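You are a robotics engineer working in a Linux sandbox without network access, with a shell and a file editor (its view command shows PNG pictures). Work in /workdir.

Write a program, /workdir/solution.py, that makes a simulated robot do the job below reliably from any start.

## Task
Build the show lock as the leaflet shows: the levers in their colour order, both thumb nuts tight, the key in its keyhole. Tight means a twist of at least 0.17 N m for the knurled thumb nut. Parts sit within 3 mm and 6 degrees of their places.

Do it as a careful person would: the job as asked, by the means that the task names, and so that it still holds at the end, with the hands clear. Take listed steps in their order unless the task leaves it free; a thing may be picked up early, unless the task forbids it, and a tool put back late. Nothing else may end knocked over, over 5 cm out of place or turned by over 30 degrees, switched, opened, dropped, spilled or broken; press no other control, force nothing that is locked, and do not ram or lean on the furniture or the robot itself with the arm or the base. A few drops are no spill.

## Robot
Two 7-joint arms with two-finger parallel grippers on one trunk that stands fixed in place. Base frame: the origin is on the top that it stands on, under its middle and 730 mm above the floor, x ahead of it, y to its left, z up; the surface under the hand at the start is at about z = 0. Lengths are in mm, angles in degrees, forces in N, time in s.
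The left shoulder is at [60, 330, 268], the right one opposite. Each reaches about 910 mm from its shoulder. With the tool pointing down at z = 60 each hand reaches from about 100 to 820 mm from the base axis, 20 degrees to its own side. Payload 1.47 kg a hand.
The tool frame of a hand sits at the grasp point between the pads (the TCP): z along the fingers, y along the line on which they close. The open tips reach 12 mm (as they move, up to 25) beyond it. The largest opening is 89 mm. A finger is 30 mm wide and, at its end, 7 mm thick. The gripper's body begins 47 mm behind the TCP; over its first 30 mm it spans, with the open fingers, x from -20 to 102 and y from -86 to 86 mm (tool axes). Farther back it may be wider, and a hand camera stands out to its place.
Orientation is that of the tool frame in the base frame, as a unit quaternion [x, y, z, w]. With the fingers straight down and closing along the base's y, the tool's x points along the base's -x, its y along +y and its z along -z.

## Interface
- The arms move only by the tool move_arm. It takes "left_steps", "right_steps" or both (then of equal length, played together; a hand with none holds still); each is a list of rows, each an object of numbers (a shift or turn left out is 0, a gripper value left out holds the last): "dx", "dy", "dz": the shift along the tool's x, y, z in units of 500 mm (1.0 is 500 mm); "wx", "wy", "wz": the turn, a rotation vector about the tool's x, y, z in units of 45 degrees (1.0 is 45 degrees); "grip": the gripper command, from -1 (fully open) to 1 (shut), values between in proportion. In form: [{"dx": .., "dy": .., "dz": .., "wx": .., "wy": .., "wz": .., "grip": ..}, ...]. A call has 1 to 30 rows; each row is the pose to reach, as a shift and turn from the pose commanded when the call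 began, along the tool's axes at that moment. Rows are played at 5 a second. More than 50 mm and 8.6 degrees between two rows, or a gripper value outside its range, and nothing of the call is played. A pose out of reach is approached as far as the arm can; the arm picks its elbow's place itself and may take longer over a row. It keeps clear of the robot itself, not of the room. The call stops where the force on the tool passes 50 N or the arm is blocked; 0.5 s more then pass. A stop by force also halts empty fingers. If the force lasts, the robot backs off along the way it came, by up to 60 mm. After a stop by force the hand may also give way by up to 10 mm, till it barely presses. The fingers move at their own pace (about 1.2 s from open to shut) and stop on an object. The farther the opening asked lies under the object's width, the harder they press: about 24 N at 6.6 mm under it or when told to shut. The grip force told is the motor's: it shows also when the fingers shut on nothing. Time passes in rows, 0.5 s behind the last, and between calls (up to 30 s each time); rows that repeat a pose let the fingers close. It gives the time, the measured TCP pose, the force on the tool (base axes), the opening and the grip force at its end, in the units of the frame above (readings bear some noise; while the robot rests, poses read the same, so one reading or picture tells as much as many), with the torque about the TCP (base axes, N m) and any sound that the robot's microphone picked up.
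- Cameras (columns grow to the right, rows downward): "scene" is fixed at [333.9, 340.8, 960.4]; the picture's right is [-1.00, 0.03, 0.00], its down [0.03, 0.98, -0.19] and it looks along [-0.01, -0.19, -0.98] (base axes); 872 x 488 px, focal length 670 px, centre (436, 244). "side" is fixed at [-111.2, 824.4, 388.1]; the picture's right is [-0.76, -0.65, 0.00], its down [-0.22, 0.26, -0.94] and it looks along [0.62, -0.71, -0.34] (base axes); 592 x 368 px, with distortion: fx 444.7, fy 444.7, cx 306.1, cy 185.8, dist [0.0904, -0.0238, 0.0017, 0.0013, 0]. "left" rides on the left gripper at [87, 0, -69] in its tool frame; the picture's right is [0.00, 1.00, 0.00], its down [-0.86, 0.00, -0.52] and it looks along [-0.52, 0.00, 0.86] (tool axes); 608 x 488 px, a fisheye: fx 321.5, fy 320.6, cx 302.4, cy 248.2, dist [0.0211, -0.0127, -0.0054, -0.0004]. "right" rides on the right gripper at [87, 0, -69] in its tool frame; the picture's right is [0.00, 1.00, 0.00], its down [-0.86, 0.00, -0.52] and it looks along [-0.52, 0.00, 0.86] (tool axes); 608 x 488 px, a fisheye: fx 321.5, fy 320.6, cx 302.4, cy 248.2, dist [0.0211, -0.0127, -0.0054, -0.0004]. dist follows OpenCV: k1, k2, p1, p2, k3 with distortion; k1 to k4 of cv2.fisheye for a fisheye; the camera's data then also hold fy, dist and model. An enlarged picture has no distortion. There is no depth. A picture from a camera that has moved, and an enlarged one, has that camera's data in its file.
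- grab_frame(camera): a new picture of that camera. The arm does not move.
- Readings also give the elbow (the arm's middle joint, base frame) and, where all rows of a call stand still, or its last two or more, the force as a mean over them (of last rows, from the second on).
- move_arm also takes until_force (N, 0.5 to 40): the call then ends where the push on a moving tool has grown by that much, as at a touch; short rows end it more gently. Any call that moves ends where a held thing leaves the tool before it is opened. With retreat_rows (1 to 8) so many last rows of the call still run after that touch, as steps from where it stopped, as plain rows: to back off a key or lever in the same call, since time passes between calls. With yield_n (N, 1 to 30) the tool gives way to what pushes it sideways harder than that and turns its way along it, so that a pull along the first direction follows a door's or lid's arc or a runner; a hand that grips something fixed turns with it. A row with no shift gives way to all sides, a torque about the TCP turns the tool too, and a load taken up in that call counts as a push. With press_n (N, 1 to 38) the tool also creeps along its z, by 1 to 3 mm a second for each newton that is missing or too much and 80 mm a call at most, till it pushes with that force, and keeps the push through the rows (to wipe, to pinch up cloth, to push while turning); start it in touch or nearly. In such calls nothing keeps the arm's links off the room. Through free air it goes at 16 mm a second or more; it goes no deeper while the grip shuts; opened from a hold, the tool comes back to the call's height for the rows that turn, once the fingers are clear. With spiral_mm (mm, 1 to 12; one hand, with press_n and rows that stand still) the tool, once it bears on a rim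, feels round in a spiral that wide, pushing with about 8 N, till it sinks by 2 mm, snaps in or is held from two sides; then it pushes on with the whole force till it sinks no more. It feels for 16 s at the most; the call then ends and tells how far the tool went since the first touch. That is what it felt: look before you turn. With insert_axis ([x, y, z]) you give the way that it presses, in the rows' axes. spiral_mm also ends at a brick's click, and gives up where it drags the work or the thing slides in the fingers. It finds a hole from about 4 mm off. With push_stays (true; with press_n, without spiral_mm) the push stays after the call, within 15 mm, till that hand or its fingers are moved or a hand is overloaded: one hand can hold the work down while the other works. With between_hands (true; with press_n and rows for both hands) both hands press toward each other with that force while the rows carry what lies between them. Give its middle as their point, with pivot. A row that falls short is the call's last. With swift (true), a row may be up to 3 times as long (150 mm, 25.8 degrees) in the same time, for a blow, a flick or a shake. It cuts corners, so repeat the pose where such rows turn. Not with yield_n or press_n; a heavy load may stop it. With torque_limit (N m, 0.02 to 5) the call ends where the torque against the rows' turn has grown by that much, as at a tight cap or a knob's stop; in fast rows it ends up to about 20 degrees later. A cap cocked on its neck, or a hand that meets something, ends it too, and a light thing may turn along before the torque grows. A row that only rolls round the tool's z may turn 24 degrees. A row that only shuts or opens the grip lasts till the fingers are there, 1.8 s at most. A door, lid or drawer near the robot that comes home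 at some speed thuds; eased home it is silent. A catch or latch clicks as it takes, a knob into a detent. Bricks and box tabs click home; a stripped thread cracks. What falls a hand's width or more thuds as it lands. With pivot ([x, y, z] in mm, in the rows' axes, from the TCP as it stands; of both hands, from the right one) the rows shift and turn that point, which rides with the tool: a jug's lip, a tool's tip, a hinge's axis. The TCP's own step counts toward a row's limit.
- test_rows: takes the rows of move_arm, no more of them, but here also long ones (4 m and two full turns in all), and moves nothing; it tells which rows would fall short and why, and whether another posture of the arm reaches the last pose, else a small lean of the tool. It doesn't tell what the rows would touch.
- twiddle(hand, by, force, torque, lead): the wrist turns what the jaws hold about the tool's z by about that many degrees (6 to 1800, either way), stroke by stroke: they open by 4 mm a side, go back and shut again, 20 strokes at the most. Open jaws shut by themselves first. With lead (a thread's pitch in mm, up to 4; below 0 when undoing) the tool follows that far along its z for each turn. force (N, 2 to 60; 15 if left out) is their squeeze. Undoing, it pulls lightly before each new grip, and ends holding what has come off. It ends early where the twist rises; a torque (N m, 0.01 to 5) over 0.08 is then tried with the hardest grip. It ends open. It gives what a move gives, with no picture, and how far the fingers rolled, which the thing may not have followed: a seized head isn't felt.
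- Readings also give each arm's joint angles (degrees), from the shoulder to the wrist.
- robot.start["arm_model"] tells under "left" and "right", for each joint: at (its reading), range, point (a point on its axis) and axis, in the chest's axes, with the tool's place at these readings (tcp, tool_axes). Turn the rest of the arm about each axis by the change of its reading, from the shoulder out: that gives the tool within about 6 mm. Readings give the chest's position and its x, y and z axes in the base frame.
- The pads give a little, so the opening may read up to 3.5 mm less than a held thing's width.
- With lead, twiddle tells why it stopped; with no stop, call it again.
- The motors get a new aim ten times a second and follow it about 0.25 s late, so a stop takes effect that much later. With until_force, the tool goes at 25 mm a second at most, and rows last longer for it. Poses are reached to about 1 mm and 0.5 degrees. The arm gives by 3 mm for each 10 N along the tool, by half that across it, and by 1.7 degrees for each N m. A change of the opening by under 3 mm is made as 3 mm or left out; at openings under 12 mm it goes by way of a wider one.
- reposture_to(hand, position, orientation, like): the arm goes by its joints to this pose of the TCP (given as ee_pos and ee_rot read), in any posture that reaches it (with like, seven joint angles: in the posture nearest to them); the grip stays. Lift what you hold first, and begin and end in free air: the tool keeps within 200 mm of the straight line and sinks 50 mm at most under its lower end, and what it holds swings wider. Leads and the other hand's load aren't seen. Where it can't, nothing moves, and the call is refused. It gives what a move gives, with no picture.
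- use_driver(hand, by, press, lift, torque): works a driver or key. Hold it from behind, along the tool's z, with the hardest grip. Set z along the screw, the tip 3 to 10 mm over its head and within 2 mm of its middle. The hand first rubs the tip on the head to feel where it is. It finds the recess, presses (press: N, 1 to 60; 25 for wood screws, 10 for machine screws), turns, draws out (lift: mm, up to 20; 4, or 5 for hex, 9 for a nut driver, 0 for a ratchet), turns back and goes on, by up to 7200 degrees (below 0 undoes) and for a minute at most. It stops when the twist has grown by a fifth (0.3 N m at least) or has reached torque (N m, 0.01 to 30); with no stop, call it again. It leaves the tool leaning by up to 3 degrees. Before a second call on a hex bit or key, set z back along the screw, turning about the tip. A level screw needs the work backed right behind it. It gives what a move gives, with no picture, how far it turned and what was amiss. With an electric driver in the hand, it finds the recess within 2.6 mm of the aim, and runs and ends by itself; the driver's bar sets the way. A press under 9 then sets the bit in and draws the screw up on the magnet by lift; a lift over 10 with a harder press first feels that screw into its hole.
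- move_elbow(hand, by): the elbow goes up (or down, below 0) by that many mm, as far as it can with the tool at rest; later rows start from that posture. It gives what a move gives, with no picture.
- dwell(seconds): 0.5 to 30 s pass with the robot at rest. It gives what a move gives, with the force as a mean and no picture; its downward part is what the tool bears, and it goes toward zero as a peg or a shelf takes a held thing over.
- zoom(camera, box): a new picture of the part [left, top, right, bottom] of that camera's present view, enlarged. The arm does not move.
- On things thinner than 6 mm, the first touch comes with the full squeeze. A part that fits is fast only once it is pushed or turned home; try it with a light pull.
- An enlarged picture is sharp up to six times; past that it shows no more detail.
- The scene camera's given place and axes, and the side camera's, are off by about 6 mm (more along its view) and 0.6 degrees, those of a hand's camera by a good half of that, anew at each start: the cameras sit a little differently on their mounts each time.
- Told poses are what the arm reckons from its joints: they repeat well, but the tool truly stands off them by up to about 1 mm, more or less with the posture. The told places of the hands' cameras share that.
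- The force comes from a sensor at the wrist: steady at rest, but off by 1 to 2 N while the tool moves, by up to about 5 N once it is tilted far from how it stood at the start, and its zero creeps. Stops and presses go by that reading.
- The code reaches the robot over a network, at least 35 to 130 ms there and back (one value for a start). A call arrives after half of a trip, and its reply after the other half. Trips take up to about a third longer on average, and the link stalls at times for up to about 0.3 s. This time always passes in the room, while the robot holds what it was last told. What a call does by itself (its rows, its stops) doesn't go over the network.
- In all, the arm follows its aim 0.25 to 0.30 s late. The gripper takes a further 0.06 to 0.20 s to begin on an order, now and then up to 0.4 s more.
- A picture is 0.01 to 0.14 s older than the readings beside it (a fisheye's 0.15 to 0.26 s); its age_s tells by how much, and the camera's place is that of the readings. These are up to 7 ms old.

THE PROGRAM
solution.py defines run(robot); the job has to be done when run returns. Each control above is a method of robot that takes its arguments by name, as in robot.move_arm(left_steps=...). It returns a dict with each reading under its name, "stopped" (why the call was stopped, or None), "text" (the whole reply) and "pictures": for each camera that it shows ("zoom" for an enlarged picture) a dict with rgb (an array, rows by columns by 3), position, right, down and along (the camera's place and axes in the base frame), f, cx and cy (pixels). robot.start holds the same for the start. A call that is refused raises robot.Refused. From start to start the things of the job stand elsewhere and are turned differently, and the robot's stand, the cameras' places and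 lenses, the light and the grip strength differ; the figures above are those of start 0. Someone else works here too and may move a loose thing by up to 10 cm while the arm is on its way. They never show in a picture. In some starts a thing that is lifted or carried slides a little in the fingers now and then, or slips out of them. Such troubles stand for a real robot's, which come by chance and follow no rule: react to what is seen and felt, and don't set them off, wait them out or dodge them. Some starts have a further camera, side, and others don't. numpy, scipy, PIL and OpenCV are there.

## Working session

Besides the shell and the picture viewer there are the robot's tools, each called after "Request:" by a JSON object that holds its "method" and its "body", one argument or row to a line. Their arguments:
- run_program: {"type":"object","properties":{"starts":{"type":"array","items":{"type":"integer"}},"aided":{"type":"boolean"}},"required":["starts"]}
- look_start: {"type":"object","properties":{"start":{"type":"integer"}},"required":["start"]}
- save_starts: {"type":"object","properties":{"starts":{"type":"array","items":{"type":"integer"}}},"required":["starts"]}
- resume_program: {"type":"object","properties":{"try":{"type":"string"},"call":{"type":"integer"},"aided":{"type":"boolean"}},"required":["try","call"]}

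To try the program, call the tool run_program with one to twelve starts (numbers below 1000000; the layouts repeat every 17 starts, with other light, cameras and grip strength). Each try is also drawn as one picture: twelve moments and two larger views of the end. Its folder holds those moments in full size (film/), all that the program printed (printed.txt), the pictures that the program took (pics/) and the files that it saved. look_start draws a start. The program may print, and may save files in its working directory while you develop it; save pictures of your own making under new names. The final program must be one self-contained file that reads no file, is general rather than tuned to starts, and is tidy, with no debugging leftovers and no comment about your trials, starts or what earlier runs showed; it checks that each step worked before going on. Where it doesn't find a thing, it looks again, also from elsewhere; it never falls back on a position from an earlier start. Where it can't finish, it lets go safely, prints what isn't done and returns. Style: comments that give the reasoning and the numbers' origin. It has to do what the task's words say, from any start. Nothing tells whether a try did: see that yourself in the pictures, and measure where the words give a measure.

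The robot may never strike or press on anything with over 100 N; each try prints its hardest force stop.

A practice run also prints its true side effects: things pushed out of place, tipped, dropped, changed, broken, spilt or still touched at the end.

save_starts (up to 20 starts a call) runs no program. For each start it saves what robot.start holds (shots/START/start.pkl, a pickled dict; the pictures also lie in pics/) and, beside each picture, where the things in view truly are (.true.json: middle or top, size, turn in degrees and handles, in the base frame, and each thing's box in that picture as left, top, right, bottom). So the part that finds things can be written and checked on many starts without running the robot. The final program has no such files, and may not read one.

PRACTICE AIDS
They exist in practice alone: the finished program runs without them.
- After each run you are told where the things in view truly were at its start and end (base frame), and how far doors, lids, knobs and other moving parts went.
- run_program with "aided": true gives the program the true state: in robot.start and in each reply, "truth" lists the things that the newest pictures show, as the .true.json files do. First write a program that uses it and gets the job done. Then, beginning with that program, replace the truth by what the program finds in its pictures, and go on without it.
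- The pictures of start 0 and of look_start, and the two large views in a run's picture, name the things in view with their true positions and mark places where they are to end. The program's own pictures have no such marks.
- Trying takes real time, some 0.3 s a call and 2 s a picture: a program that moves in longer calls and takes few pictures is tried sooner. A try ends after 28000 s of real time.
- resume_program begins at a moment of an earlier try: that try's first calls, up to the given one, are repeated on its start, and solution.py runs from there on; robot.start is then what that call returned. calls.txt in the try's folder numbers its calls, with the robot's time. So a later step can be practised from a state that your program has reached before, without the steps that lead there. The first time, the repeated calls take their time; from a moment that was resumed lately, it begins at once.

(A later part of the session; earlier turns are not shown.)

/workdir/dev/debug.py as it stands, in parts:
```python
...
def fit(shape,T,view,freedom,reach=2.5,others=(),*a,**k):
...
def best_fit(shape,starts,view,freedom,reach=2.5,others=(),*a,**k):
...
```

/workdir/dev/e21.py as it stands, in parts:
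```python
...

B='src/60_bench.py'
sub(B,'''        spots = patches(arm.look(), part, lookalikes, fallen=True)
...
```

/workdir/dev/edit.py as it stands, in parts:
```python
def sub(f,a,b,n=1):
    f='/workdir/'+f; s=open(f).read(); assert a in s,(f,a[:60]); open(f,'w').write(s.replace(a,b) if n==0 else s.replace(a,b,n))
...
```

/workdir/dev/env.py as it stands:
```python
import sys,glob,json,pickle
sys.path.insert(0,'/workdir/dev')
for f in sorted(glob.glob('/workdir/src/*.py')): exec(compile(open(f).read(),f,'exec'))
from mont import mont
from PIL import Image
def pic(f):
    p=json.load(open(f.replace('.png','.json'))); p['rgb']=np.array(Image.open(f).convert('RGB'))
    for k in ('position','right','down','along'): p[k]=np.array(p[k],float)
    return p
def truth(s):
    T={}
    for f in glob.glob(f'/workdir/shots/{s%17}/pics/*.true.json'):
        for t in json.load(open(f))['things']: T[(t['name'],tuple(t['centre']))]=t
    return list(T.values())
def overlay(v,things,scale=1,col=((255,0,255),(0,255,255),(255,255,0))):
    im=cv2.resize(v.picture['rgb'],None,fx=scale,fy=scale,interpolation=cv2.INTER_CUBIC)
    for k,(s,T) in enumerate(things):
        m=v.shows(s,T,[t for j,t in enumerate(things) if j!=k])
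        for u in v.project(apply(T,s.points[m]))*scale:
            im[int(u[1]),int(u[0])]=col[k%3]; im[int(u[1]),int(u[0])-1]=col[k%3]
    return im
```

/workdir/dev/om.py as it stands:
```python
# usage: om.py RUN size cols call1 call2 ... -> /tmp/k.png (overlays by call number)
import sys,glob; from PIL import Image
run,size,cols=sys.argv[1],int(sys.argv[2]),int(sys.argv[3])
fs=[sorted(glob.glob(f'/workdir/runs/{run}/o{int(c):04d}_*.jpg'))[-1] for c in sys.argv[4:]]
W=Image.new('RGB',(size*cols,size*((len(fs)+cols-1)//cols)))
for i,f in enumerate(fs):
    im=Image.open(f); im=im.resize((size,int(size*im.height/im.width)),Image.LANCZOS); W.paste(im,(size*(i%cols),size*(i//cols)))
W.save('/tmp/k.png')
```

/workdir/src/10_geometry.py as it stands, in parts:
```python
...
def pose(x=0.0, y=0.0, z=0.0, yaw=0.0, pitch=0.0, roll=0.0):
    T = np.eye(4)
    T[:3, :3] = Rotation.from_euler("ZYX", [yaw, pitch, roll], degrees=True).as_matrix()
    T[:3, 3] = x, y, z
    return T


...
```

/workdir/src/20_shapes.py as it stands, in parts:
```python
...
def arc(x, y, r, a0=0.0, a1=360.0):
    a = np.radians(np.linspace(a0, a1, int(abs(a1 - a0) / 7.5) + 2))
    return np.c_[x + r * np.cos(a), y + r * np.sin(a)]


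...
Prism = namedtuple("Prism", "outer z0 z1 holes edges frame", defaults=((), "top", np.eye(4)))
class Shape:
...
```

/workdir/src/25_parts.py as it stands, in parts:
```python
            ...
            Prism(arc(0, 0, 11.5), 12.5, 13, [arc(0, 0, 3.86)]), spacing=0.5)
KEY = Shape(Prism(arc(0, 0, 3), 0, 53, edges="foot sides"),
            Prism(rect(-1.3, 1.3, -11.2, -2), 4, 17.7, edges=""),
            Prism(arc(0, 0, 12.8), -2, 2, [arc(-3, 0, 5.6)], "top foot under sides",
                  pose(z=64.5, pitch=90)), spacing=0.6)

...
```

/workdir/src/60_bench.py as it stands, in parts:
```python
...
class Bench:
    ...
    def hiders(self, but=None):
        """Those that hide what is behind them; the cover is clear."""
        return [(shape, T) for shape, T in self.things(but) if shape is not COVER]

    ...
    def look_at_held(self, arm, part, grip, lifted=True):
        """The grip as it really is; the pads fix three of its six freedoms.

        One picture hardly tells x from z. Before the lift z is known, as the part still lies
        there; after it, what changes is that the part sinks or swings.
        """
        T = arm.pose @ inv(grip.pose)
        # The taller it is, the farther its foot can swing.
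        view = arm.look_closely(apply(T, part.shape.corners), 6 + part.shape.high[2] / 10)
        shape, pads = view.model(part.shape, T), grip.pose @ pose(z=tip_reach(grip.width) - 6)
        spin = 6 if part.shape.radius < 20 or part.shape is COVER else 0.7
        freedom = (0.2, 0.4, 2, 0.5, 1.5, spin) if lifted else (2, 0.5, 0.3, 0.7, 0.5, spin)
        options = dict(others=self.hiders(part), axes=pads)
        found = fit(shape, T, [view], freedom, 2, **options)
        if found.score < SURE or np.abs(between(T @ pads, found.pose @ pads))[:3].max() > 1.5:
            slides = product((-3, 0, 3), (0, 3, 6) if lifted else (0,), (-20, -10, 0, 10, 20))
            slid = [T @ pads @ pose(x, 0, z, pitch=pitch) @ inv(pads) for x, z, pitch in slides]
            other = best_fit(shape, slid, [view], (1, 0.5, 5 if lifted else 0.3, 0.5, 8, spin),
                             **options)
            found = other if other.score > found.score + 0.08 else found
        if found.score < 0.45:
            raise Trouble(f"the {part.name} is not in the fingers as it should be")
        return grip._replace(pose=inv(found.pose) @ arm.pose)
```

```bash
cd /workdir && sed -n 170,266p runs/024_start88/log.txt | cut -c1-190 | grep -v "measure_case\|travel"; python3 dev/om.py 024_start88 400 4 291 296 303 310 319 327 336 379
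```

```text
[462s c281]   fit KEY 0.91 (219.7,125.6,22.7 y-7.3 l0.6)
[467s c284] feel left -0.35 off [-0.33 -0.11 -0.33  0.1   0.14  0.22] F [0.1, -0.4, -0.2]
[468s c285] settle [-0.35  0.05 -0.33  0.1   0.13 -0.24]
[470s c287]   fit KEY 0.91 (219.2,125.6,22.8 y-7.3 l0.5)
[470s c287] look_at_held key change [-0.55 -0.28 -0.05 -0.28  0.01  0.  ] gap 25.5
[476s c291]   fit KEY 0.61 (219.9,125.4,98.8 y-7.4 l0.2)
[476s c291]   fit KEY 0.65 (220.6,125.4,100.6 y-7.5 l1.0)
[476s c291] look_at_held key change [-0.04  0.01  0.61 -0.15  0.19  0.08] gap 25.5
[476s c292]   fit CASE 0.98 (221.2,153.1,0.0 y-7.5 l0.1)
[481s c294] feel left -0.37 off [-0.43 -0.73 -0.35  0.08  0.21  0.07] F [0.2, -0.5, -0.3]
[483s c296]   fit KEY 0.59 (218.7,124.6,55.1 y-7.4 l1.3)
[483s c296]   fit KEY 0.64 (220.9,124.6,53.7 y-7.5 l2.2)
[483s c296] look_at_held key change [ 0.34 -0.05 -0.48 -0.13 -0.99  0.03] gap 25.5
[483s c297]   fit CASE 0.97 (221.4,152.7,-0.0 y-7.3 l0.1)
[486s c298] settle [-0.37 -0.24  0.19  0.07  0.22 -0.12]
[487s c299]    move_arm {'until_force': 4} | stopped in row 5 (left hand): TOUCH line, as far along as the tool got [221.0, 124.0, 128.0] F [0.2, -0.1, 0.0] M [0.04, 0.03, 0.02] gap 25.5
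[487s c299] feel left 29.79 off [-0.45  0.23 29.79  0.   -0.   -0.  ] F [0.2, -0.1, 0.0]
[489s c300]    move_arm {'until_force': 4} | stopped in row 3 (left hand): TOUCH line, as far along as the tool got [221.4, 123.7, 128.0] F [0.3, -0.4, 0.3] M [0.06, 0.04, 0.02] gap 25.5
[489s c300] feel left 29.79 off [-0.77  0.08 29.79  0.   -0.   -0.  ] F [0.3, -0.4, 0.3]
[491s c303]   fit KEY 0.68 (220.3,124.8,54.8 y-7.3 l0.1)
[491s c303]   fit KEY 0.65 (219.7,124.1,55.6 y-7.4 l1.5)
[491s c303] look_at_held key change [-0.04 -0.28  0.17 -0.05  0.17 -0.11] gap 25.5
[491s c304]   fit CASE 0.95 (221.4,153.0,-0.0 y-7.4 l0.1)
[495s c305] settle [-0.4   0.55 -0.03  0.07  0.24 -0.08]
[496s c306]    move_arm {'until_force': 4} | stopped in row 5 (left hand): TOUCH line, as far along as the tool got [220.3, 124.9, 127.2] F [0.1, -0.5, -0.2] M [0.09, 0.0, 0.03] gap 25.5
[496s c306] feel left 28.98 off [ 0.33 -0.08 28.99  0.   -0.   -0.  ] F [0.1, -0.5, -0.2]
[497s c307]    move_arm {'until_force': 4} | stopped in row 2 (left hand): TOUCH line, as far along as the tool got [220.4, 124.8, 127.1] F [0.2, 0.1, -0.2] M [0.01, 0.02, 0.04] gap 25.5
[497s c307] feel left 28.88 off [-0.44  0.22 28.87  0.   -0.   -0.  ] F [0.2, 0.1, -0.2]
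[500s c310]   fit KEY 0.67 (218.5,125.4,54.3 y-7.3 l1.1)
[500s c310]   fit KEY 0.67 (218.5,125.4,54.7 y-7.4 l1.5)
[500s c310] look_at_held key change [ 0.29  0.06 -0.22 -0.13 -0.82 -0.09] gap 25.5
[500s c311]   fit CASE 0.99 (221.5,152.8,-0.0 y-7.4 l0.0)
[506s c314] settle [ 0.09  0.43 -0.36 -0.05  0.14  0.06]
[508s c315]    move_arm {'until_force': 4} | stopped in row 4 (left hand): TOUCH line, as far along as the tool got [221.5, 125.2, 127.8] F [0.3, -0.2, 0.1] M [0.06, 0.05, 0.03] gap 25.5
[508s c315] feel left 29.77 off [-0.99  0.54 29.75 -0.   -0.    0.  ] F [0.3, -0.2, 0.1]
[509s c316]    move_arm {'until_force': 4} | stopped in row 3 (left hand): TOUCH line, as far along as the tool got [221.7, 125.0, 127.8] F [0.4, 0.0, -0.3] M [0.03, 0.06, 0.03] gap 25.5
[509s c316] feel left 29.77 off [-1.03  0.24 29.76 -0.   -0.    0.  ] F [0.4, 0.0, -0.3]
[512s c319]   fit KEY 0.68 (222.5,125.3,54.0 y-7.4 l1.4)
[512s c319]   fit KEY 0.70 (222.1,125.3,53.4 y-7.4 l1.8)
[512s c319] look_at_held key change [-0.55  0.08  0.51  0.12  1.56  0.04] gap 25.5
[512s c320]   fit CASE 1.00 (221.2,152.9,0.0 y-7.4 l0.0)
[516s c322] settle [-0.3  -0.   -0.06  0.17  0.07 -0.02]
[518s c323]    move_arm {'until_force': 4} | stopped in row 7 (left hand): TOUCH line, as far along as the tool got [220.1, 125.1, 124.1] F [0.6, -0.5, -0.2] M [0.08, -0.05, 0.04] gap 25.5
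[518s c323] feel left 25.54 off [-0.26  0.44 25.54 -0.01 -0.11  0.  ] F [0.6, -0.5, -0.2]
[519s c324]    move_arm {'until_force': 4} | stopped in row 2 (left hand): TOUCH line, as far along as the tool got [220.2, 125.0, 124.0] F [0.0, -0.3, -0.1] M [0.03, -0.01, 0.04] gap 25.5
[519s c324] feel left 25.44 off [-0.15  0.12 25.44  0.01  0.11 -0.  ] F [0.0, -0.3, -0.1]
[522s c327]   fit KEY 0.25 (218.2,125.6,54.5 y-7.4 l0.0)
[522s c327]   fit KEY 0.63 (219.1,125.4,56.4 y-7.5 l1.5)
[522s c327] look_at_held key change [-1.18 -0.21 -2.03  0.2   1.56  0.07] gap 25.5
[522s c328]   fit CASE 0.88 (221.2,152.9,0.0 y-7.4 l0.0)
[528s c331] settle [-0.08  0.2   0.19  0.15 -0.01 -0.2 ]
[530s c332]    move_arm {'until_force': 4} | stopped in row 5 (left hand): TOUCH line, as far along as the tool got [222.1, 123.3, 123.9] F [0.9, 0.0, 0.0] M [0.05, 0.1, 0.03] gap 25.5
[530s c332] feel left 27.39 off [ 0.12 -0.21 27.39  0.    0.   -0.  ] F [0.9, 0.0, 0.0]
[531s c333]    move_arm {'until_force': 4} | stopped in row 3 (left hand): TOUCH line, as far along as the tool got [222.1, 123.1, 123.9] F [1.5, -0.5, 0.4] M [0.07, 0.03, 0.03] gap 25.5
[531s c333] feel left 27.39 off [ 0.59 -0.07 27.38 -0.01 -0.11  0.11] F [1.5, -0.5, 0.4]
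[534s c336]   fit KEY 0.64 (218.5,124.6,54.6 y-7.7 l1.2)
[534s c336]   fit KEY 0.63 (217.9,124.8,54.0 y-7.7 l1.0)
[534s c336] look_at_held key change [ 0.36  0.46 -0.24  0.2  -1.2   0.09] gap 25.5
[534s c337]   fit CASE 0.81 (221.4,152.9,0.0 y-7.4 l0.0)
[537s c338] settle [-0.72 -0.23 -0.06 -0.22  0.17 -0.29]
[539s c339]    move_arm {'until_force': 4} | stopped in row 6 (left hand): TOUCH line, as far along as the tool got [222.3, 125.4, 123.8] F [0.3, -0.3, 0.5] M [0.06, 0.07, 0.04] gap 25.5
[539s c339] feel left 27.54 off [ 0.29 -0.11 27.54  0.01  0.11  0.11] F [0.3, -0.3, 0.5]
[540s c340]    move_arm {'until_force': 4} | stopped in row 3 (left hand): TOUCH line, as far along as the tool got [222.4, 125.7, 123.9] F [0.9, -0.8, 0.1] M [0.06, -0.04, 0.04] gap 25.5
[540s c340] feel left 27.64 off [ 0.07  0.52 27.64 -0.02 -0.23  0.  ] F [0.9, -0.8, 0.1]
[542s c341] PRINT Another attempt is needed: the key does not go in.
[545s c344] free_place (359.9,303.6,2.8 y-90.0 l70.2)(360.4,301.4,3.0 y-179.4 l90.0)
[560s c348] feel left -0.89 off [ 0.81  0.24 -0.37 -0.02 -0.19 -0.11] F [2.8, 1.3, -2.5]
[564s c350] recover done
[574s c353]    reposture_to {'hand': 'left', 'position': [435.9356841515627, 466.54684914587847, 330.0], 'like': [-19.975428592658705, -20, 0, 120, 0, 75, np.float64(-90.0)], 'orientation': 
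[574s c355] plan === key (360.4,301.4,3.0 y-179.4 l90.0) left cost 22.1 gap 35.8 pick [   8.  301.   30. -102.    6.   45.   -2.] place [-48. 280.  94.  41.]
[581s c359]   fit KEYw 0.73 (360.5,302.9,3.2 y179.1 l90.1)
[586s c362] feel left 0.53 off [-0.07  0.13  0.53  0.13  0.24 -0.  ] F [1.6, 0.0, -2.1]
[590s c365] settle [ 0.29 -0.04 -0.48 -0.2  -0.2  -0.3 ]
[593s c367]    move_arm {'until_force': 3} | stopped in row 3 (left hand): TOUCH line, as far along as the tool got [357.6, 374.6, 29.5] F [1.7, 0.2, -1.6] M [-0.24, 0.19, -0.14] gap 30.4
[593s c367] feel left 1.64 off [-1.09  0.24  1.21 -0.   -0.    0.  ] F [1.7, 0.2, -1.6]
[594s c369]   fit KEYw 0.68 (360.2,302.4,3.6 y179.4 l90.0)
[594s c369]   fit KEYw 0.70 (360.2,302.4,3.4 y-172.6 l89.3)
[594s c369] look_at_held key change [ 0.64 -0.76 -0.01 -0.45 -0.02  0.94] gap 26.0
[609s c374]   fit KEYw 0.80 (221.2,122.8,99.8 y-7.4 l1.7)
[609s c374] look_at_held key change [-0.21  0.35 -0.55 -0.78  0.27  1.08] gap 26.0
[609s c375]   fit CASE 0.91 (221.1,152.5,-0.0 y-7.4 l0.0)
[613s c377] feel left 0.12 off [ 0.31  0.34 -0.16 -0.    0.11 -0.  ] F [1.9, 0.6, 2.0]
[614s c379]   fit KEYw 0.81 (219.8,125.1,54.8 y-7.5 l0.6)
[614s c379] look_at_held key change [-0.29  0.03  0.09 -0.    0.68  0.12] gap 26.0
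[614s c380]   fit CASE 0.91 (220.4,152.7,-0.0 y-7.4 l0.1)
[614s c380] settle [-0.18  0.09  0.47 -0.01  0.05  0.1 ]
[619s c381]    move_arm {'until_force': 4} | stopped in row 18 (left hand): TOUCH line, as far along as the tool got [245.0, 121.8, 95.1] F [2.3, 0.7, 3.0] M [-0.11, 0.04, 0.15] gap 26.0
[619s c381] feel left 2.31 off [ 1.65  0.39  1.59 -0.    0.   -0.  ] F [2.3, 0.7, 3.0]
[624s c384] ROUGH
[626s c386]   fit CASE 0.89 (220.1,152.1,-0.0 y-7.3 l0.0)
[626s c387]   fit KEYw 0.76 (219.2,124.8,22.7 y-11.4 l3.4)
```

View /tmp/k.png

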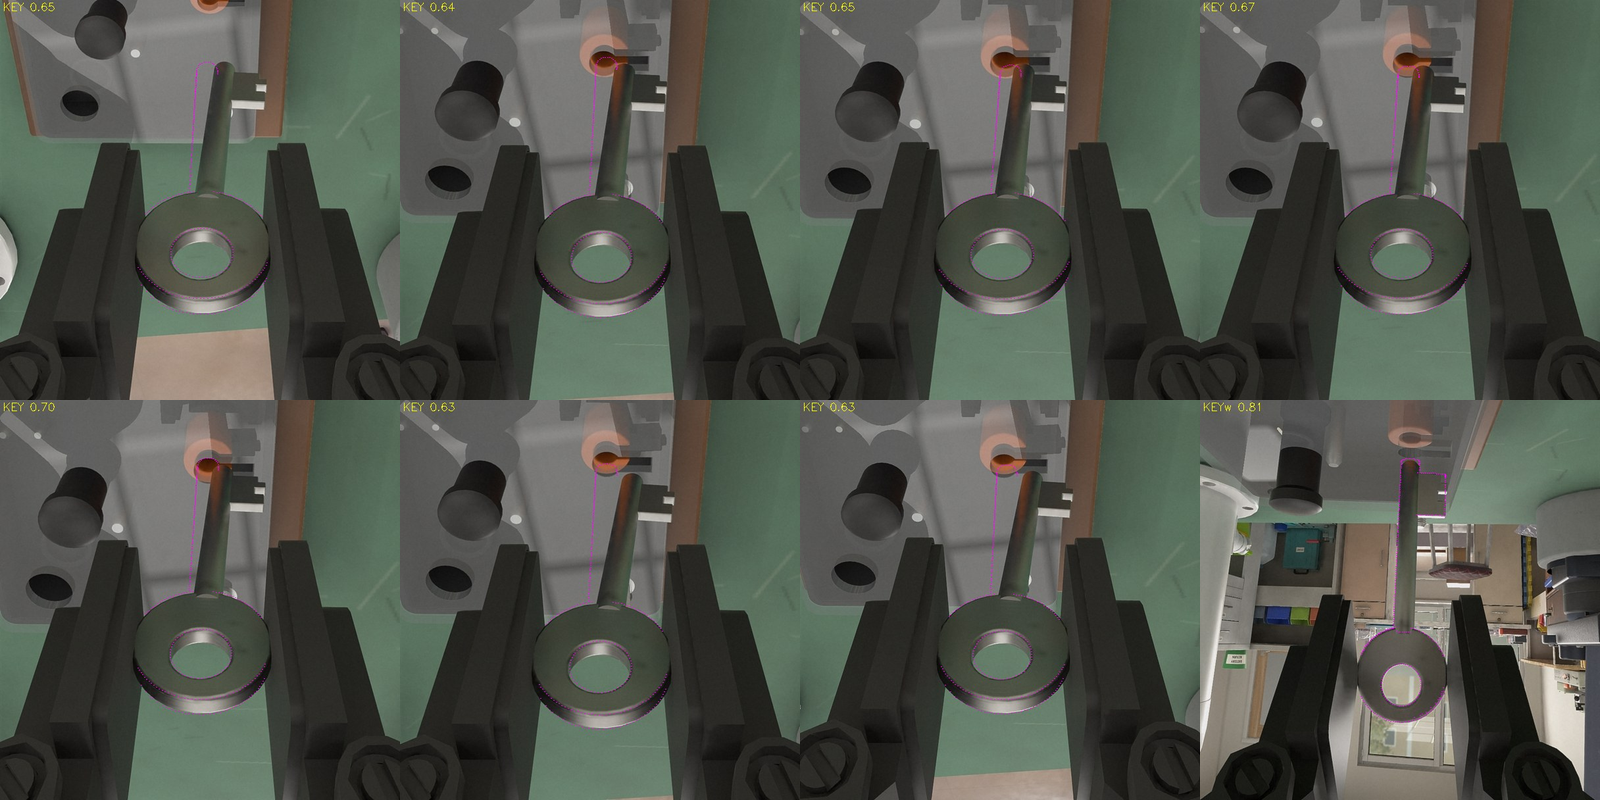

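```bash
cd /workdir && cat dev/offline.py; cat dev/debug.py | cut -c1-260; ls runs/024_start88 | grep -v "^o0" | head -30
```

```text
from env import *
import zlib,re
_src=open('/workdir/dev/debug.py').read()
exec(_src[_src.index('def _all(s)'):_src.index('_install=')],globals())
exec(_src[_src.index('def _p(T)'):_src.index('def _overlay')],globals())
P=_p
def load(f,robot=None): return restore(robot,pickle.loads(zlib.decompress(open(f,'rb').read())))
def states(run): return sorted(glob.glob(f'/workdir/runs/{run}/state_*.pkl'),key=lambda f:int(f.split('_')[-2]))
def shots(run):
    d=f'/workdir/runs/{run}'; calls=[l.split() for l in open(d+'/calls.txt')]
    n=[int(c[0]) for c in calls if len(c)>3 and c[3] in('zoom','grab_frame')]
    files=[f for f in sorted(glob.glob(d+'/pics/*.png'),key=lambda f:int(f.split('/')[-1].split('_')[0])) if not f.split('/')[-1].startswith('000')]
    return dict(zip(n[-len(files):],files))
np.set_printoptions(suppress=True,linewidth=200,precision=2)


# ======================= DEBUG (never in the final file) =======================
import pickle, time, traceback, sys, zlib, base64
from PIL import Image
_T0=time.time(); _N=[0]; _LOG=open('log.txt','w'); _NOW=[0.0]
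def log(*a):
    print(f'[{_NOW[0]:.0f}s c{_N[0]}]',*a,file=_LOG,flush=True)
_NAMES={v:k for k,v in list(globals().items()) if isinstance(v,Shape)}
def _name(s): return _NAMES.get(s) or [n+'w' for k,n in _NAMES.items() if vars(k).get('whole') is s][0]
def _p(T): return f'({T[0,3]:.1f},{T[1,3]:.1f},{T[2,3]:.1f} y{yaw_of(T):.1f} l{lean_of(T):.1f})' if T is not None else 'None'
def _overlay(v,shape,T,others,tag):
    im=v.picture['rgb'].copy(); m=v.shows(shape,T,others)
    for u in v.project(apply(T,shape.points[m])):
        if 1<u[0]<im.shape[1]-1 and 0<u[1]<im.shape[0]: im[int(u[1]),int(u[0])-1:int(u[0])+1]=(255,0,255)
    cv2.putText(im,tag,(4,16),0,.55,(255,255,0),1); Image.fromarray(im).save(f'o{_N[0]:04d}_{tag.split()[0]}.jpg',quality=88)
_depth=[0]
_fit,_best_fit,_recognise,_recognise_fallen=fit,best_fit,recognise,recognise_fallen
def _report(shape,f,views,others):
    view=views[-1]
    if _depth[0]==0:
        log('  fit',_name(shape),f'{f.score:.2f}',_p(f.pose)); _overlay(view,shape,f.pose,others,f'{_name(shape)} {f.score:.2f}')
def fit(shape,T,view,freedom,reach=2.5,others=(),*a,**k):
    f=_fit(shape,T,view,freedom,reach,others,*a,**k); _report(shape,f,view,others); return f
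def best_fit(shape,starts,view,freedom,reach=2.5,others=(),*a,**k):
    _depth[0]+=1; f=_best_fit(shape,starts,view,freedom,reach,others,*a,**k); _depth[0]-=1; _report(shape,f,view,others); return f
def recognise(part,view,spot,*a):
    _depth[0]+=1; f=_recognise(part,view,spot,*a); _depth[0]-=1
    log('  recognise',part.name,np.round(spot),f'{f.score:.2f}',_p(f.pose))
    return f
def recognise_fallen(part,view,spot,known,level):
    _depth[0]+=1; f=_recognise_fallen(part,view,spot,known,level); _depth[0]-=1
    log('fallen?',part.name,np.round(spot),level,f'{f.score:.2f}',_p(f.pose)); _overlay(view,part.shape.whole,f.pose,(),f'fallen{int(level)} {f.score:.2f}')
    return f
class _Robot:
    def __init__(s,r): s.r=r; s.start=r.start; s.Refused=r.Refused
    def __getattr__(s,name):
        def call(**k):
            try: rep=getattr(s.r,name)(**k)
            except s.r.Refused as e: log('  REFUSED',name,e); raise
            _N[0]+=1; _NOW[0]=rep.get('time_s',_NOW[0])
            if name=='test_rows':
                if 'every row is in reach' not in rep['text']: log('  test:',rep['text'][:110].replace('\n',' '))
            elif name not in('grab_frame','zoom','dwell','move_arm') or rep.get('stopped') or 'heard' in rep['text'] or 'sound' in rep['text']:
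                side='left' if 'left_steps' in k or k.get('hand')=='left' else 'right'
                extra=[l for l in rep['text'].split('\n') if not l.startswith(('left_','right_','time_s','chest','left joints','right joints'))]
                extra=' '.join(extra).replace("the force on the tool changed by as much as was asked; the commanded pose now lies on the row's","TOUCH")
                log('  ',name,{a:b for a,b in k.items() if 'steps' not in a},'|',extra[:330],rep.get(side+'_ee_pos'),'F',rep.get(side+'_wrist_force'),'M',rep.get(side+'_torque'),'gap',rep.get(side+'_finger_gap'))
            return rep
        return call
def _wrap(cls,name,show):
    f=getattr(cls,name)
    def g(self,*a,**k):
        try: r=f(self,*a,**k)
        except Trouble as e:
            if not getattr(e,'logged',0): e.logged=1; log(name,'TROUBLE',e)
            raise
        t=show(self,a,r)
        if t: log(name,t)
        return r
    setattr(cls,name,g)
_wrap(Bench,'calibrate',lambda s,a,r:f'{a[0].side} fix {np.round(between(np.eye(4),a[0].fix),2)} case {_p(s.case.pose)}')
_wrap(Bench,'look_at_held',lambda s,a,r:f'{a[1].name} change {np.round(between(r.pose,a[2].pose),2)} gap {a[0].gap}')
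_wrap(Planner,'plan_drag',lambda s,a,r:f'=== {a[0].name} {_p(a[0].pose)} to {_p(a[1])} '+('NONE' if r is None else f'{r.arm.side} cost {r.cost:.1f} {_p(a[0].pose@r.grip.pose)}'))
_wrap(Planner,'plan_slide',lambda s,a,r:'NONE' if r[0] is None else f'=== {r[0].arm.side} {_p(s.case.pose@r[0].grip.pose)} {np.round(r[1])}')
_wrap(Builder,'slide_case',lambda s,a,r:_p(s.case.pose))
_wrap(Arm,'fall_short',lambda s,a,r:'')
_wrap(Builder,'comb',lambda s,a,r:'done')
_wrap(Planner,'plan',lambda s,a,r:f'=== {a[0].name} {_p(a[0].pose)} NONE' if r is None else f'=== {a[0].name} {_p(a[0].pose)} {r.arm.side} cost {r.cost:.1f} gap {r.gap} pick {np.round(r.arm.polar(a[0].pose@r.grip.pose))} '+(f'RELAY w{r.grip.width}' if r.target
_wrap(Planner,'free_place',lambda s,a,r:_p(r[0])+_p(r[1]))
_wrap(Builder,'inspect',lambda s,a,r:f'>>> {a[0].name} '+('None' if r is None else f'{np.round(misplacement(a[0],r),1)} {np.round(between(a[0].seat,r),1)}'))
_wrap(Builder,'install',lambda s,a,r:None)
_wrap(Bench,'find',lambda s,a,r:f'{a[0].name} {_p(a[0].pose)}')
_wrap(Bench,'confirm',lambda s,a,r:f'{a[0].name} {r} {_p(a[0].pose)}')
_wrap(Bench,'find_case',lambda s,a,r:_p(s.case.pose))
_wrap(Builder,'recover',lambda s,a,r:'done')
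_wrap(Arm,'feel',lambda s,a,r:f'left {r:.2f} off {np.round(between(s.pose,a[0]),2)} F {s.readings[s.side+"_wrist_force"]}')
_wrap(Arm,'travel',lambda s,a,r:f'{s.side} {np.round(s.polar(s.pose)[:4])} J {np.round(s.joints)} elbow {np.round(s.readings[s.side+"_elbow"])}')
_wrap(Arm,'settle',lambda s,a,r:f'{np.round(between(s.pose,a[0]),2)}')
def _all(s): return [s.case,s.block,*s.parts]
def _state(s):
    arms={a.side:{k:v for k,v in vars(a).items() if k not in('robot','readings','table')} for a in (s.left,s.right)}
    arms={a:{**d,'lens':{**d['lens'],'rgb':np.zeros_like(d['lens']['rgb'])}} for a,d in arms.items()}
    return dict(arms=arms,readings={k:v for k,v in s.left.readings.items() if k.startswith(('left_','right_'))},
        parts=[(p.pose,p.seated,p.last_seen) for p in _all(s)],ribs={_all(s).index(p):T for p,T in s.ribs.items()},
        map={k:v for k,v in vars(s.map).items() if k not in('grid','apart','leaflet')},active=s.active.side,done=[s.parts.index(p) for p in s.done],failed=[p.failed for p in s.parts])
def restore(robot,st):
    class R: start=None
    b=Builder.__new__(Builder); rd=st['readings']; init=Arm.__init__
    def fake(a,r,side,readings,table): a.table=table; a.short=[]; a.stuck=False; a.most_tilt=71 if side=="left" else 46; vars(a).update(st['arms'][side]); a.robot=robot; a.readings=rd
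    Arm.__init__=fake; R.start={'arm_model':{'left':{'point':[[60,330,0]]},'right':{'point':[[60,-330,0]]}}}; b.__init__(R); Arm.__init__=init
    b.active=getattr(b,st['active'])
    for p,(T,sd,ls) in zip(_all(b),st['parts']): p.pose,p.seated,p.last_seen=T,sd,ls
    b.ribs={_all(b)[i]:T for i,T in st['ribs'].items()}; vars(b.map).update({k:(v if v.shape==b.map.free.shape else v.repeat(2,0).repeat(2,1)) for k,v in st['map'].items() if k!='feet'})
    b.map.raise_leaflet()
    b.done=[b.parts[i] for i in st.get('done',[i for i,p in enumerate(b.parts) if p.seated])]
    return b
_install=Builder.install
def _inst(s,part):
    open(f'state_{_N[0]}_{part.name.split()[0]}.pkl','wb').write(zlib.compress(pickle.dumps(_state(s)))); return _install(s,part)
Builder.install=_inst
def resume(robot,blob,call):
    _N[0]=call; b=restore(robot,pickle.loads(zlib.decompress(base64.b64decode(blob)))); b.left.rest()
    return b
def _say(*a):
    log('PRINT',*a); __import__('builtins').print(f'[{_NOW[0]:.0f}s c{_N[0]}]',*a)
print=lambda *a,**k: __import__('builtins').print(*a,**k) if k else _say(*a)
_run=run
def run(robot):
    np.set_printoptions(suppress=True,linewidth=200)
    try: _run(_Robot(robot))
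    except Exception: log(traceback.format_exc()); print(traceback.format_exc()[-300:])
    print('real',round(time.time()-_T0),'s, cpu',round(time.process_time()))
calls.txt
film
film.png
log.txt
pics
printed.txt
solution.py
state_135_sleeve.pkl
state_165_cover.pkl
state_193_key.pkl
state_267_key.pkl
state_392_key.pkl
state_413_key.pkl
state_457_key.pkl
state_494_key.pkl
state_531_key.pkl
state_603_key.pkl
state_634_key.pkl
state_690_key.pkl
```

```bash
cd /workdir && cat src/40_arm.py; sed -n 1,94p src/30_vision.py
```

```text
# ---------------------------------------------------------------------------------------
# An arm with its gripper and camera
# ---------------------------------------------------------------------------------------

OPEN = 88.7
TALLEST = 84.0      # the key in its block
CARRY = 165.0       # TCP height at which any held part passes over it
ELBOW_ROOM = 240.0  # from this distance to its shoulder on, a hand can take any twist
SWUNG = [-150, 44, 121, 113, -37, 94, 33]  # joints of the left arm with its elbow behind it


def tip_reach(gap):
    """How far the finger tips reach beyond the TCP (felt on the table at these openings)."""
    return np.interp(gap, [0, 13, 22, 31, 40, 53, 67, OPEN],
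                     [24.8, 25.5, 25.4, 25.0, 24.4, 22.8, 19.8, 12.0])


def finger_shape(gap):
    """Both fingers in the tool's frame: a plate, and a narrower backing that ends short of it.

    They are drawn 0.7 mm too thick, because edges that sink into the soft pads mislead.
    """
    tip, y = tip_reach(gap), gap / 2
    return Shape(*(Prism(rect(-half, half, *sorted((side * near, side * far))), tip - 60, end, (), "")
                   for side in (1, -1)
                   for half, near, far, end in ((15.5, y - 0.7, y + 7.5, tip + 0.5),
                                                (8.5, y + 7, y + 14, tip - 6))))


@cache
def pad_points(gap):
    """Points just inside both fingers' plates, in the tool's frame."""
    return np.array([(x, side * (gap / 2 + out), tip_reach(gap) - up) for x, side, out, up
                     in product(np.arange(-15, 16, 2.5), (1, -1), (0.8, 5), np.arange(0, 40, 2.5))])


@cache
def hand_points(gap):
    """Points on the hand's outside, in the tool's frame, for keeping it clear of things."""
    tip, y = tip_reach(gap), gap / 2
    half = [(x, y + out, tip) for x in range(-15, 16, 3) for out in (0, 3.5, 7)]
    half += [(x, y + out, tip - up) for x in (-15, 15) for out in (0, 7) for up in range(4, 40, 5)]
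    half += [(x, y + out, tip - 7) for x in range(-8, 9, 4) for out in (10, 13)]
    half += [(x, y + 14, tip - 40) for x in (-14, 14)]
    half += [(0, y + 30, tip - 55), (0, y + 47, tip - 66)]
    half += [(x, b, z) for b in (0, 25, 48) for x, z in ((-20, -47), (24, -47))]
    half += [(x, b, z) for b in (0, 22) for x, z in ((-56, -76), (-56, -116), (68, -72),
                                                     (87, -57), (105, -66), (105, -100))]
    half += [(r * np.cos(a), r * np.sin(a), z) for a in np.linspace(0, np.pi, 5)
             for r, z in ((45, -130), (45, -190), (55, -250), (55, -310))]
    return np.vstack([half, np.multiply(half, [1, -1, 1])])


def eased(length, stride):
    """Shares of a way, row by row: speeding up and slowing down, no row longer than stride."""
    n = int(1.5 * length / stride) + 2
    u = np.arange(1, n + 1) / n
    return u * u * (3 - 2 * u)


class Arm:
    def __init__(self, robot, side, readings, table):
        self.robot, self.side, self.readings, self.table = robot, side, readings, table
        self.sign = 1 if side == "left" else -1
        # The right forearm passes over other people's things, so it must not come down low.
        self.most_tilt = 71 if side == "left" else 46
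        self.shoulder = np.add(robot.start["arm_model"][side]["point"][0],
                               robot.start["chest position"])
        self.lens = robot.start["pictures"][side]
        self.mount = inv(self.pose) @ View(self.lens).told
        self.fix, self.calibrated, self.stuck = np.eye(4), False, False
        self.short = []  # poses that tested as in reach, but were not

    # --- readings

    def call(self, name, **arguments):
        try:
            reply = getattr(self.robot, name)(**arguments)
        except self.robot.Refused as refusal:
            raise Trouble(f"{name} was refused: {refusal}") from refusal
        self.readings.update({k: v for k, v in reply.items() if k.startswith(("left_", "right_"))})
        return reply

    @property
    def pose(self):
        T = np.eye(4)
        T[:3, :3] = Rotation.from_quat(self.readings[self.side + "_ee_rot"]).as_matrix()
        T[:3, 3] = self.readings[self.side + "_ee_pos"]
        return T

    @property
    def gap(self):
        return self.readings[self.side + "_finger_gap"]

    @property
    def joints(self):
        return self.readings[self.side + "_joint angles"]

    # --- plain moves

    def rows(self, poses, start):
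        rows, last = [], np.zeros(3)
        for T in poses:
            v = between(start, T)
            other_way = v[3:] * (1 - 360 / (np.linalg.norm(v[3:]) + 1e-9))
            last = min(v[3:], other_way, key=lambda w: np.linalg.norm(w - last))
            rows.append(dict(zip(("dx", "dy", "dz", "wx", "wy", "wz"),
                                 np.r_[v[:3] / 500, last / 45].tolist())))
        return {self.side + "_steps": rows}

    def play(self, poses, within=6.0, **options):
        """Runs through the poses; returns why it was stopped, if it was."""
        for batch in (poses[i:i + 30] for i in range(0, len(poses), 30)):
            stopped = self.call("move_arm", **self.rows(batch, self.pose), **options)["stopped"]
            if stopped and "left the tool" in stopped:
                raise Trouble("the part has slipped out of the fingers")
            if stopped:
                return stopped
            if np.abs(between(self.pose, batch[-1])).max() > within:
                self.fall_short(batch[-1])
        return None

    def fall_short(self, goal):
        """Rows count from the pose commanded, so that has to come back to where the arm is."""
        self.stuck = True
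        self.short.append(goal)
        self.call("move_arm", **self.rows(self.line(self.pose, start=goal), goal))
        raise Trouble(f"the {self.side} arm has fallen short of its goal")

    def line(self, target, stride=30.0, start=None):
        start = self.pose if start is None else start
        v = between(start, target)
        length = max(np.linalg.norm(v[:3]), np.linalg.norm(v[3:]) * stride / 6)
        return [start @ step(v * s) for s in eased(length, stride)]

    def run(self, poses, within=6.0):
        if stopped := self.play(poses, within):
            raise Trouble(f"the {self.side} arm was stopped: {stopped}")

    def move(self, target, stride=30.0, within=6.0):
        self.run(self.line(target, stride) + [target] * 2, within)

    def settle(self, target):
        """The motors' aim comes in steps of 1 mm and 0.46 degrees; this finds the nearest."""
        if np.abs(between(self.pose, target)).max() > 2:
            self.move(target, 12, within=2.5)
        # More than two steps would only wind the aim up against whatever holds the arm back.
        given = 0
        while given < 2:
            shift, turn = (target - self.pose)[:3, 3], between(self.pose, target)[3:]
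            shift *= np.abs(shift) > 0.55
            turn *= np.abs(turn) > 0.33
            if not shift.any() and not turn.any():
                return
            self.run([pose(*shift) @ self.pose @ step(np.r_[0, 0, 0, turn])] * 3)
            given += np.abs([shift, turn]).max()

    def feel(self, target, force=4.0, stride=2.0):
        """Goes straight to the target but stops at a touch; returns the way that is left."""
        start = self.pose
        v = between(start, target)
        n = int(np.linalg.norm(v[:3]) / stride) + 1
        # Under a lighter touch than that, the arm gives by 0.3 mm for each newton.
        self.play([start @ step(v * k / n) for k in range(1, n + 1)] + [target],
                  within=3.5 + 0.3 * force, until_force=force)
        return between(self.pose, target)[:3] @ v[:3] / (np.linalg.norm(v[:3]) + 1e-9)

    def set_gap(self, gap):
        grip = float(np.clip(1 - 2 * gap / OPEN, -1, 1))
        self.call("move_arm", **{self.side + "_steps": [{"grip": grip}] * 2})

    # --- longer ways

    def polar(self, T):
        """Bearing and distance from the shoulder, height, the wrist's twist, and its lean."""
        dx, dy = T[:2, 3] - self.shoulder[:2]
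        bearing, yaw = np.degrees(np.arctan2(dy, dx)), yaw_of(T) + 180
        lean = between(downward(*T[:3, 3], yaw), T)[3:]
        return np.r_[bearing, np.hypot(dx, dy), T[2, 3], wrap(yaw - bearing - 180), lean]

    def from_polar(self, p):
        a = np.radians(p[0])
        x, y = self.shoulder[:2] + p[1] * np.array([np.cos(a), np.sin(a)])
        return downward(x, y, p[2], p[3] + p[0] + 180) @ step(np.r_[0, 0, 0, p[4:]])

    def way(self, goal):
        """Up, round the shoulder and down. The wrist never twists through its end stop."""
        a, b = self.polar(self.pose), self.polar(goal)
        joint = self.sign * self.joints[6]
        a[3] = joint + wrap(a[3] - joint)
        high = [np.maximum(p, np.r_[-999, ELBOW_ROOM, CARRY, [-999] * 4]) for p in (a, b)]
        # Farther to the side than this stand the camera's post and the other arm.
        ahead = [np.r_[np.clip(p[0], -68, 68), p[1:]] for p in high]
        corners = [a, high[0], *ahead, high[1], b]
        poses = []
        for p, q in zip(corners, corners[1:]):
            d = q - p
            turn = np.linalg.norm(np.r_[d[0] + d[3], d[4:]]) + np.linalg.norm(d[4:]) / 2
            length = max(np.linalg.norm([np.radians(d[0]) * max(p[1], q[1]), d[1], d[2]]), 5 * turn)
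            if length > 0.5:
                poses += [self.from_polar(p + d * s) for s in eased(length, 38)]
        return poses + [goal]

    def reaches(self, goal, *then):
        poses = self.way(goal)
        if any(self.table.in_leaflet(apply(T, hand_points(0))) for T in poses
               if np.abs(between(self.pose, T)).max() > 20):
            return False
        keep = np.unique(np.linspace(0, len(poses) - 1, 30 - len(then)).round().astype(int))
        try:
            reply = self.call("test_rows", **self.rows([poses[i] for i in keep] + list(then), self.pose))
        except Trouble:
            return False
        return "every row is in reach" in reply["text"]

    def travel(self, goal):
        self.run(self.way(goal) + [goal])

    def retire(self, bearing, swung=False):
        """Goes out into free air and sorts the joints there; the left shoulder may swing round."""
        twist = 0 if swung else np.clip(self.polar(self.pose)[3], -90, 90)
        T = self.from_polar([bearing, 400, 330, twist, 0, 0, 0])
        if self.reaches(T):
            self.travel(T)
        like = SWUNG if swung else [-self.sign * float(bearing), -20, 0, 120, 0, 75, self.sign * twist]
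        self.call("reposture_to", hand=self.side, position=T[:3, 3].tolist(), like=like,
                  orientation=Rotation.from_matrix(T[:3, :3]).as_quat().tolist())
        self.stuck = False

    def unwind(self):
        """Long ways can wind the shoulder's joints against each other, toward their stops."""
        if self.stuck or abs(self.joints[2]) > 40:
            self.retire(np.clip(self.polar(self.pose)[0], -40, 55))

    def strain(self, T):
        """A rough measure of how awkward a pose is; infinite if it is not worth testing."""
        wrist = apply(T, [0, 0, -300])[:2]
        own, other = (np.linalg.norm(wrist - self.shoulder[:2] * [1, side]) for side in (1, -1))
        # If the tool points far outward, the wrist flips over and the elbow drops.
        tilt, outward = 180 - lean_of(T), 90 - angle(T[:3, 2], (T[:3, 3] - self.shoulder) * [1, 1, 0])
        if (not 165 < own < 735 or other < 110 or tilt > self.most_tilt
                or outward > (40 if tilt < 46 else 15)):
            return np.inf
        twist = abs(self.polar(T)[3])
        short = sum(np.linalg.norm((T - U)[:2, 3]) < 25 and np.abs(between(T, U)[3:]).max() < 25
                    for U in self.short)
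        return (max(0, ELBOW_ROOM - own) / 10 + max(0, own - 650) / 12 + max(0, 190 - other) / 15
                + max(0, twist - 140) / 10 + twist / 300 + 14 * short)

    # --- seeing

    def aim(self, point, distance, twist, tilt, apart_from=None):
        """Takes the camera to where it looks straight at the point; False if it cannot.

        If another eye is given, the two have to look from directions 20 degrees apart.
        """
        T = downward(0, 0, 0, self.polar(pose(*point))[0] + 180 + twist, tilt)
        camera = T @ self.mount
        sight = camera[:3, 2]
        if apart_from is not None and angle(-sight, apart_from - point) < 20:
            return False
        fingers = apply(T, hand_points(0))[:, 2].min() - camera[2, 3]
        distance = max(distance, (TALLEST + 8 - point[2] - fingers) / -sight[2])
        T = pose(*(point - distance * sight - camera[:3, 3])) @ T
        if not self.reaches(T):
            return False
        self.travel(T)
        self.rest()
        return True

    def rest(self):
        """A picture is up to 0.26 s older than its pose, so the arm has to stand still first."""
        self.call("dwell", seconds=0.5)

    def view(self, picture):
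        return View(picture, self.fix, [(finger_shape(self.gap), self.pose)])

    def look(self):
        return self.view(self.call("grab_frame", camera=self.side)["pictures"][self.side])

    def look_closely(self, points, margin):
        """An enlarged picture that just holds the points, with a margin (mm) round them."""
        lens = View(self.lens)
        lens.pose = self.pose @ self.mount @ self.fix
        height, width = lens.image.shape[:2]
        uv = np.clip(lens.project(points), 0, [width, height])
        margin *= self.lens["f"] / np.linalg.norm(points.mean(0) - lens.eye)
        half = np.clip(np.ptp(uv, axis=0).max() / 2 + margin, width / 12, height / 2)
        middle = np.clip((uv.min(0) + uv.max(0)) / 2, half, [width - half, height - half])
        box = np.r_[middle - half, middle + half].tolist()
        return self.view(self.call("zoom", camera=self.side, box=box)["pictures"]["zoom"])


# ---------------------------------------------------------------------------------------
# Pictures: projecting, searching for a shape, fitting it
# ---------------------------------------------------------------------------------------

class View:
    """One picture and its camera; fix is the camera's true pose in the frame of its told one."""

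    def __init__(self, picture, fix=np.eye(4), blockers=()):
        self.picture = picture
        self.told = np.eye(4)
        axes = np.array([picture[k] for k in ("right", "down", "along")]).T
        self.told[:3, :3] = Rotation.from_matrix(axes).as_matrix()
        self.told[:3, 3] = picture["position"]
        self.pose = self.told @ fix
        self.blockers = list(blockers)
        self.image = cv2.GaussianBlur(picture["rgb"].astype(np.float32), (0, 0), 0.8)
        self.heeded = np.ones(self.image.shape[:2], np.uint8)  # where edges count

    @property
    def eye(self):
        return self.pose[:3, 3]

    def project(self, points):
        p = self.picture
        x, y, z = np.moveaxis((points - self.eye) @ self.pose[:3, :3], -1, 0)
        if p.get("model") == "fisheye":
            r = np.hypot(x, y) + 1e-9
            angle = np.arctan2(r, z)
            scale = angle * np.polyval(np.r_[p["dist"][::-1], 1], angle ** 2) / r
        else:
            scale = 1 / np.maximum(z, 1e-3)
        return np.stack([p["cx"] + p["f"] * scale * x,
                         p["cy"] + p.get("fy", p["f"]) * scale * y], -1)

    def covers(self, uv, margin=4):
        height, width = self.image.shape[:2]
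        return ((uv > margin) & (uv < [width - margin, height - margin])).all(-1)

    def colours(self, uv):
        """Colours at an (n, m, 2) array of picture coordinates; pixel centres lie at halves."""
        return cv2.remap(self.image, (uv - 0.5).astype(np.float32), None, cv2.INTER_LINEAR,
                         borderMode=cv2.BORDER_REPLICATE)

    def heeds(self, uv):
        return cv2.remap(self.heeded, uv.astype(np.float32), None, cv2.INTER_NEAREST) > 0

    def shows(self, shape, T, others=()):
        """Which of the shape's edge points are in the picture and not hidden."""
        probes = apply(T, shape.probes)
        seen = shape.shows(apply(inv(T), self.eye)) & self.covers(self.project(probes))
        for other, U in [*others, *self.blockers]:
            seen[seen] = ~other.hides(apply(inv(U), probes[seen]), apply(inv(U), self.eye))
        return seen

    def along(self, point, z):
        """The place at height z that is seen where the point is."""
        return self.eye + (point - self.eye) * (z - self.eye[2]) / (point[2] - self.eye[2])

    def nearer_and_farther(self, shape, T, rises):
        """Poses that look much the same as T from here."""
        centre = apply(T, shape.centre)
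        return [pose(*(self.along(centre, centre[2] + rise) - centre)) @ T for rise in rises]

    def model(self, shape, T):
        """The shape with the edges that are of use from this side."""
        return shape if unit(apply(inv(T), self.eye) - shape.centre)[2] > 0.55 else shape.whole


def find_edges(view, points, tangents, reach):
    """Looks across each expected edge, reach mm to either side, for the real one.

    Returns the picture's normals (in mm per pixel) and how far off each edge is (mm, or nan).
    """
    uv = view.project(points)
    along = unit(view.project(points + 0.1 * tangents) - uv)
    across = along[:, ::-1] * [1, -1]
    mm = np.linalg.norm(points - view.eye, axis=1, keepdims=True) / view.picture["f"]
    span = max(reach / np.median(mm), 2.5)
    offsets = np.arange(-int(span) - 2, int(span) + 3)
    line = uv[:, None] + offsets[:, None] * across[:, None]
    profile = sum(view.colours(line + k * along[:, None]) for k in (-2, 0, 2)) / 3
    slope = np.linalg.norm(profile[:, 2:] - profile[:, :-2], axis=2) / 2
    left, middle, right = slope[:, :-2], slope[:, 1:-1], slope[:, 2:]
    # 2.5 grey levels a pixel stand clear of the grain; nearness counts for more than strength.
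    peaks = (middle >= left) & (middle > right) & (middle > 2.5) & view.heeds(line[:, 2:-2])
    merit = peaks * np.sqrt(middle) * np.exp(-(offsets[2:-2] / span) ** 2)
    k = merit.argmax(1)
    a, b, c = (s[np.arange(len(k)), k] for s in (left, middle, right))
    offset = offsets[2:-2][k] + (a - c) / np.minimum(2 * (a - 2 * b + c), -1e-6)
    return across * mm, np.where(peaks.any(1), offset * mm[:, 0], np.nan)


Fit = namedtuple("Fit", "pose score")
```

```bash
cd /workdir/dev && cat env.py | head -30; cat > p1.py <<'EOF'
from edit import *
sub('src/60_bench.py','''        freedom = (0.2, 0.4, 2, 0.5, 1.5, spin) if lifted else (2, 0.5, 0.3, 0.7, 0.5, spin)
        options = dict(others=self.hiders(part), axes=pads)
        found = fit(shape, T, [view], freedom, 2, **options)
''','''        starts, roll = [T], 0.5
        if part is self.key:
            # Its round bow can also roll between the pads, and then looks just the same.
            starts, roll = [T @ BOW @ pose(roll=a) @ inv(BOW) for a in range(-12, 13, 3)], 3
        freedom = (0.2, 0.4, 2, roll, 1.5, spin) if lifted else (2, 0.5, 0.3, roll + 0.2, 0.5, spin)
        options = dict(others=self.hiders(part), axes=pads)
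        found = best_fit(shape, starts, [view], freedom, 2, **options)
''')
sub('src/60_bench.py','''            slid = [T @ pads @ pose(x, 0, z, pitch=pitch) @ inv(pads) for x, z, pitch in slides]
            other = best_fit(shape, slid, [view], (1, 0.5, 5 if lifted else 0.3, 0.5, 8, spin),
''','''            slid = [U @ pads @ pose(x, 0, z, pitch=pitch) @ inv(pads)
                    for x, z, pitch in slides for U in starts[::2]]
            other = best_fit(shape, slid, [view], (1, 0.5, 5 if lifted else 0.3, roll, 8, spin),
''')
sub('src/25_parts.py','''KEY = Shape(Prism(arc(0, 0, 3), 0, 53, edges="foot sides"),''','''BOW = pose(z=64.5)
KEY = Shape(Prism(arc(0, 0, 3), 0, 53, edges="foot sides"),''')
sub('src/25_parts.py','''                  pose(z=64.5, pitch=90)), spacing=0.6)''','''                  BOW @ pose(pitch=90)), spacing=0.6)''')
EOF
python3 p1.py; cat /workdir/src/10_geometry.py; cat /workdir/runs/024_start88/pics/$(ls /workdir/runs/024_start88/pics | grep json | grep -v true | tail -1) | head -c 600
```

```text
import sys,glob,json,pickle
sys.path.insert(0,'/workdir/dev')
for f in sorted(glob.glob('/workdir/src/*.py')): exec(compile(open(f).read(),f,'exec'))
from mont import mont
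from PIL import Image
def pic(f):
    p=json.load(open(f.replace('.png','.json'))); p['rgb']=np.array(Image.open(f).convert('RGB'))
    for k in ('position','right','down','along'): p[k]=np.array(p[k],float)
    return p
def truth(s):
    T={}
    for f in glob.glob(f'/workdir/shots/{s%17}/pics/*.true.json'):
        for t in json.load(open(f))['things']: T[(t['name'],tuple(t['centre']))]=t
    return list(T.values())
def overlay(v,things,scale=1,col=((255,0,255),(0,255,255),(255,255,0))):
    im=cv2.resize(v.picture['rgb'],None,fx=scale,fy=scale,interpolation=cv2.INTER_CUBIC)
    for k,(s,T) in enumerate(things):
        m=v.shows(s,T,[t for j,t in enumerate(things) if j!=k])
        for u in v.project(apply(T,s.points[m]))*scale:
            im[int(u[1]),int(u[0])]=col[k%3]; im[int(u[1]),int(u[0])-1]=col[k%3]
    return im
# ---------------------------------------------------------------------------------------
# Poses: 4 x 4 matrices, millimetres and degrees
# ---------------------------------------------------------------------------------------

UP = np.array([0.0, 0.0, 1.0])


def pose(x=0.0, y=0.0, z=0.0, yaw=0.0, pitch=0.0, roll=0.0):
    T = np.eye(4)
    T[:3, :3] = Rotation.from_euler("ZYX", [yaw, pitch, roll], degrees=True).as_matrix()
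    T[:3, 3] = x, y, z
    return T


def step(v):
    """The pose of a 6-vector: a shift and a rotation vector in degrees."""
    T = np.eye(4)
    T[:3, :3] = cv2.Rodrigues(np.radians(np.asarray(v[3:], float)))[0]
    T[:3, 3] = v[:3]
    return T


def between(A, B):
    """The 6-vector that leads from A to B, in A's axes."""
    D = inv(A) @ B
    return np.r_[D[:3, 3], Rotation.from_matrix(D[:3, :3]).as_rotvec(degrees=True)]


def apply(T, points):
    return np.asarray(points, float) @ T[:3, :3].T + T[:3, 3]


def unit(v):
    return v / (np.linalg.norm(v, axis=-1, keepdims=True) + 1e-12)


def angle(a, b):
    return np.degrees(np.arccos(np.clip(unit(a) @ unit(b), -1, 1)))


def raised(T, dz):
    return pose(z=dz) @ T


def yaw_of(T):
    return np.degrees(np.arctan2(T[1, 0], T[0, 0]))


def lean_of(T):
    """Angle between the pose's z axis and straight up."""
    return angle(T[:3, 2], UP)


def wrap(angle, period=360.0):
    return (angle + period / 2) % period - period / 2


def downward(x, y, z, yaw, tilt=0.0):
    """Tool pointing down, its camera looking toward yaw; tilt swings the fingers that way."""
    return pose(x, y, z, yaw, pitch=180 - tilt)


{"position": [181.4, 122.5, 257.3], "right": [-0.0984, 0.9952, -0.0022], "down": [0.9762, 0.097, 0.194], "along": [0.1934, 0.017, -0.981], "f": 1892.7, "cx": 280.6, "cy": 305.1, "age_s": 0.255}
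```

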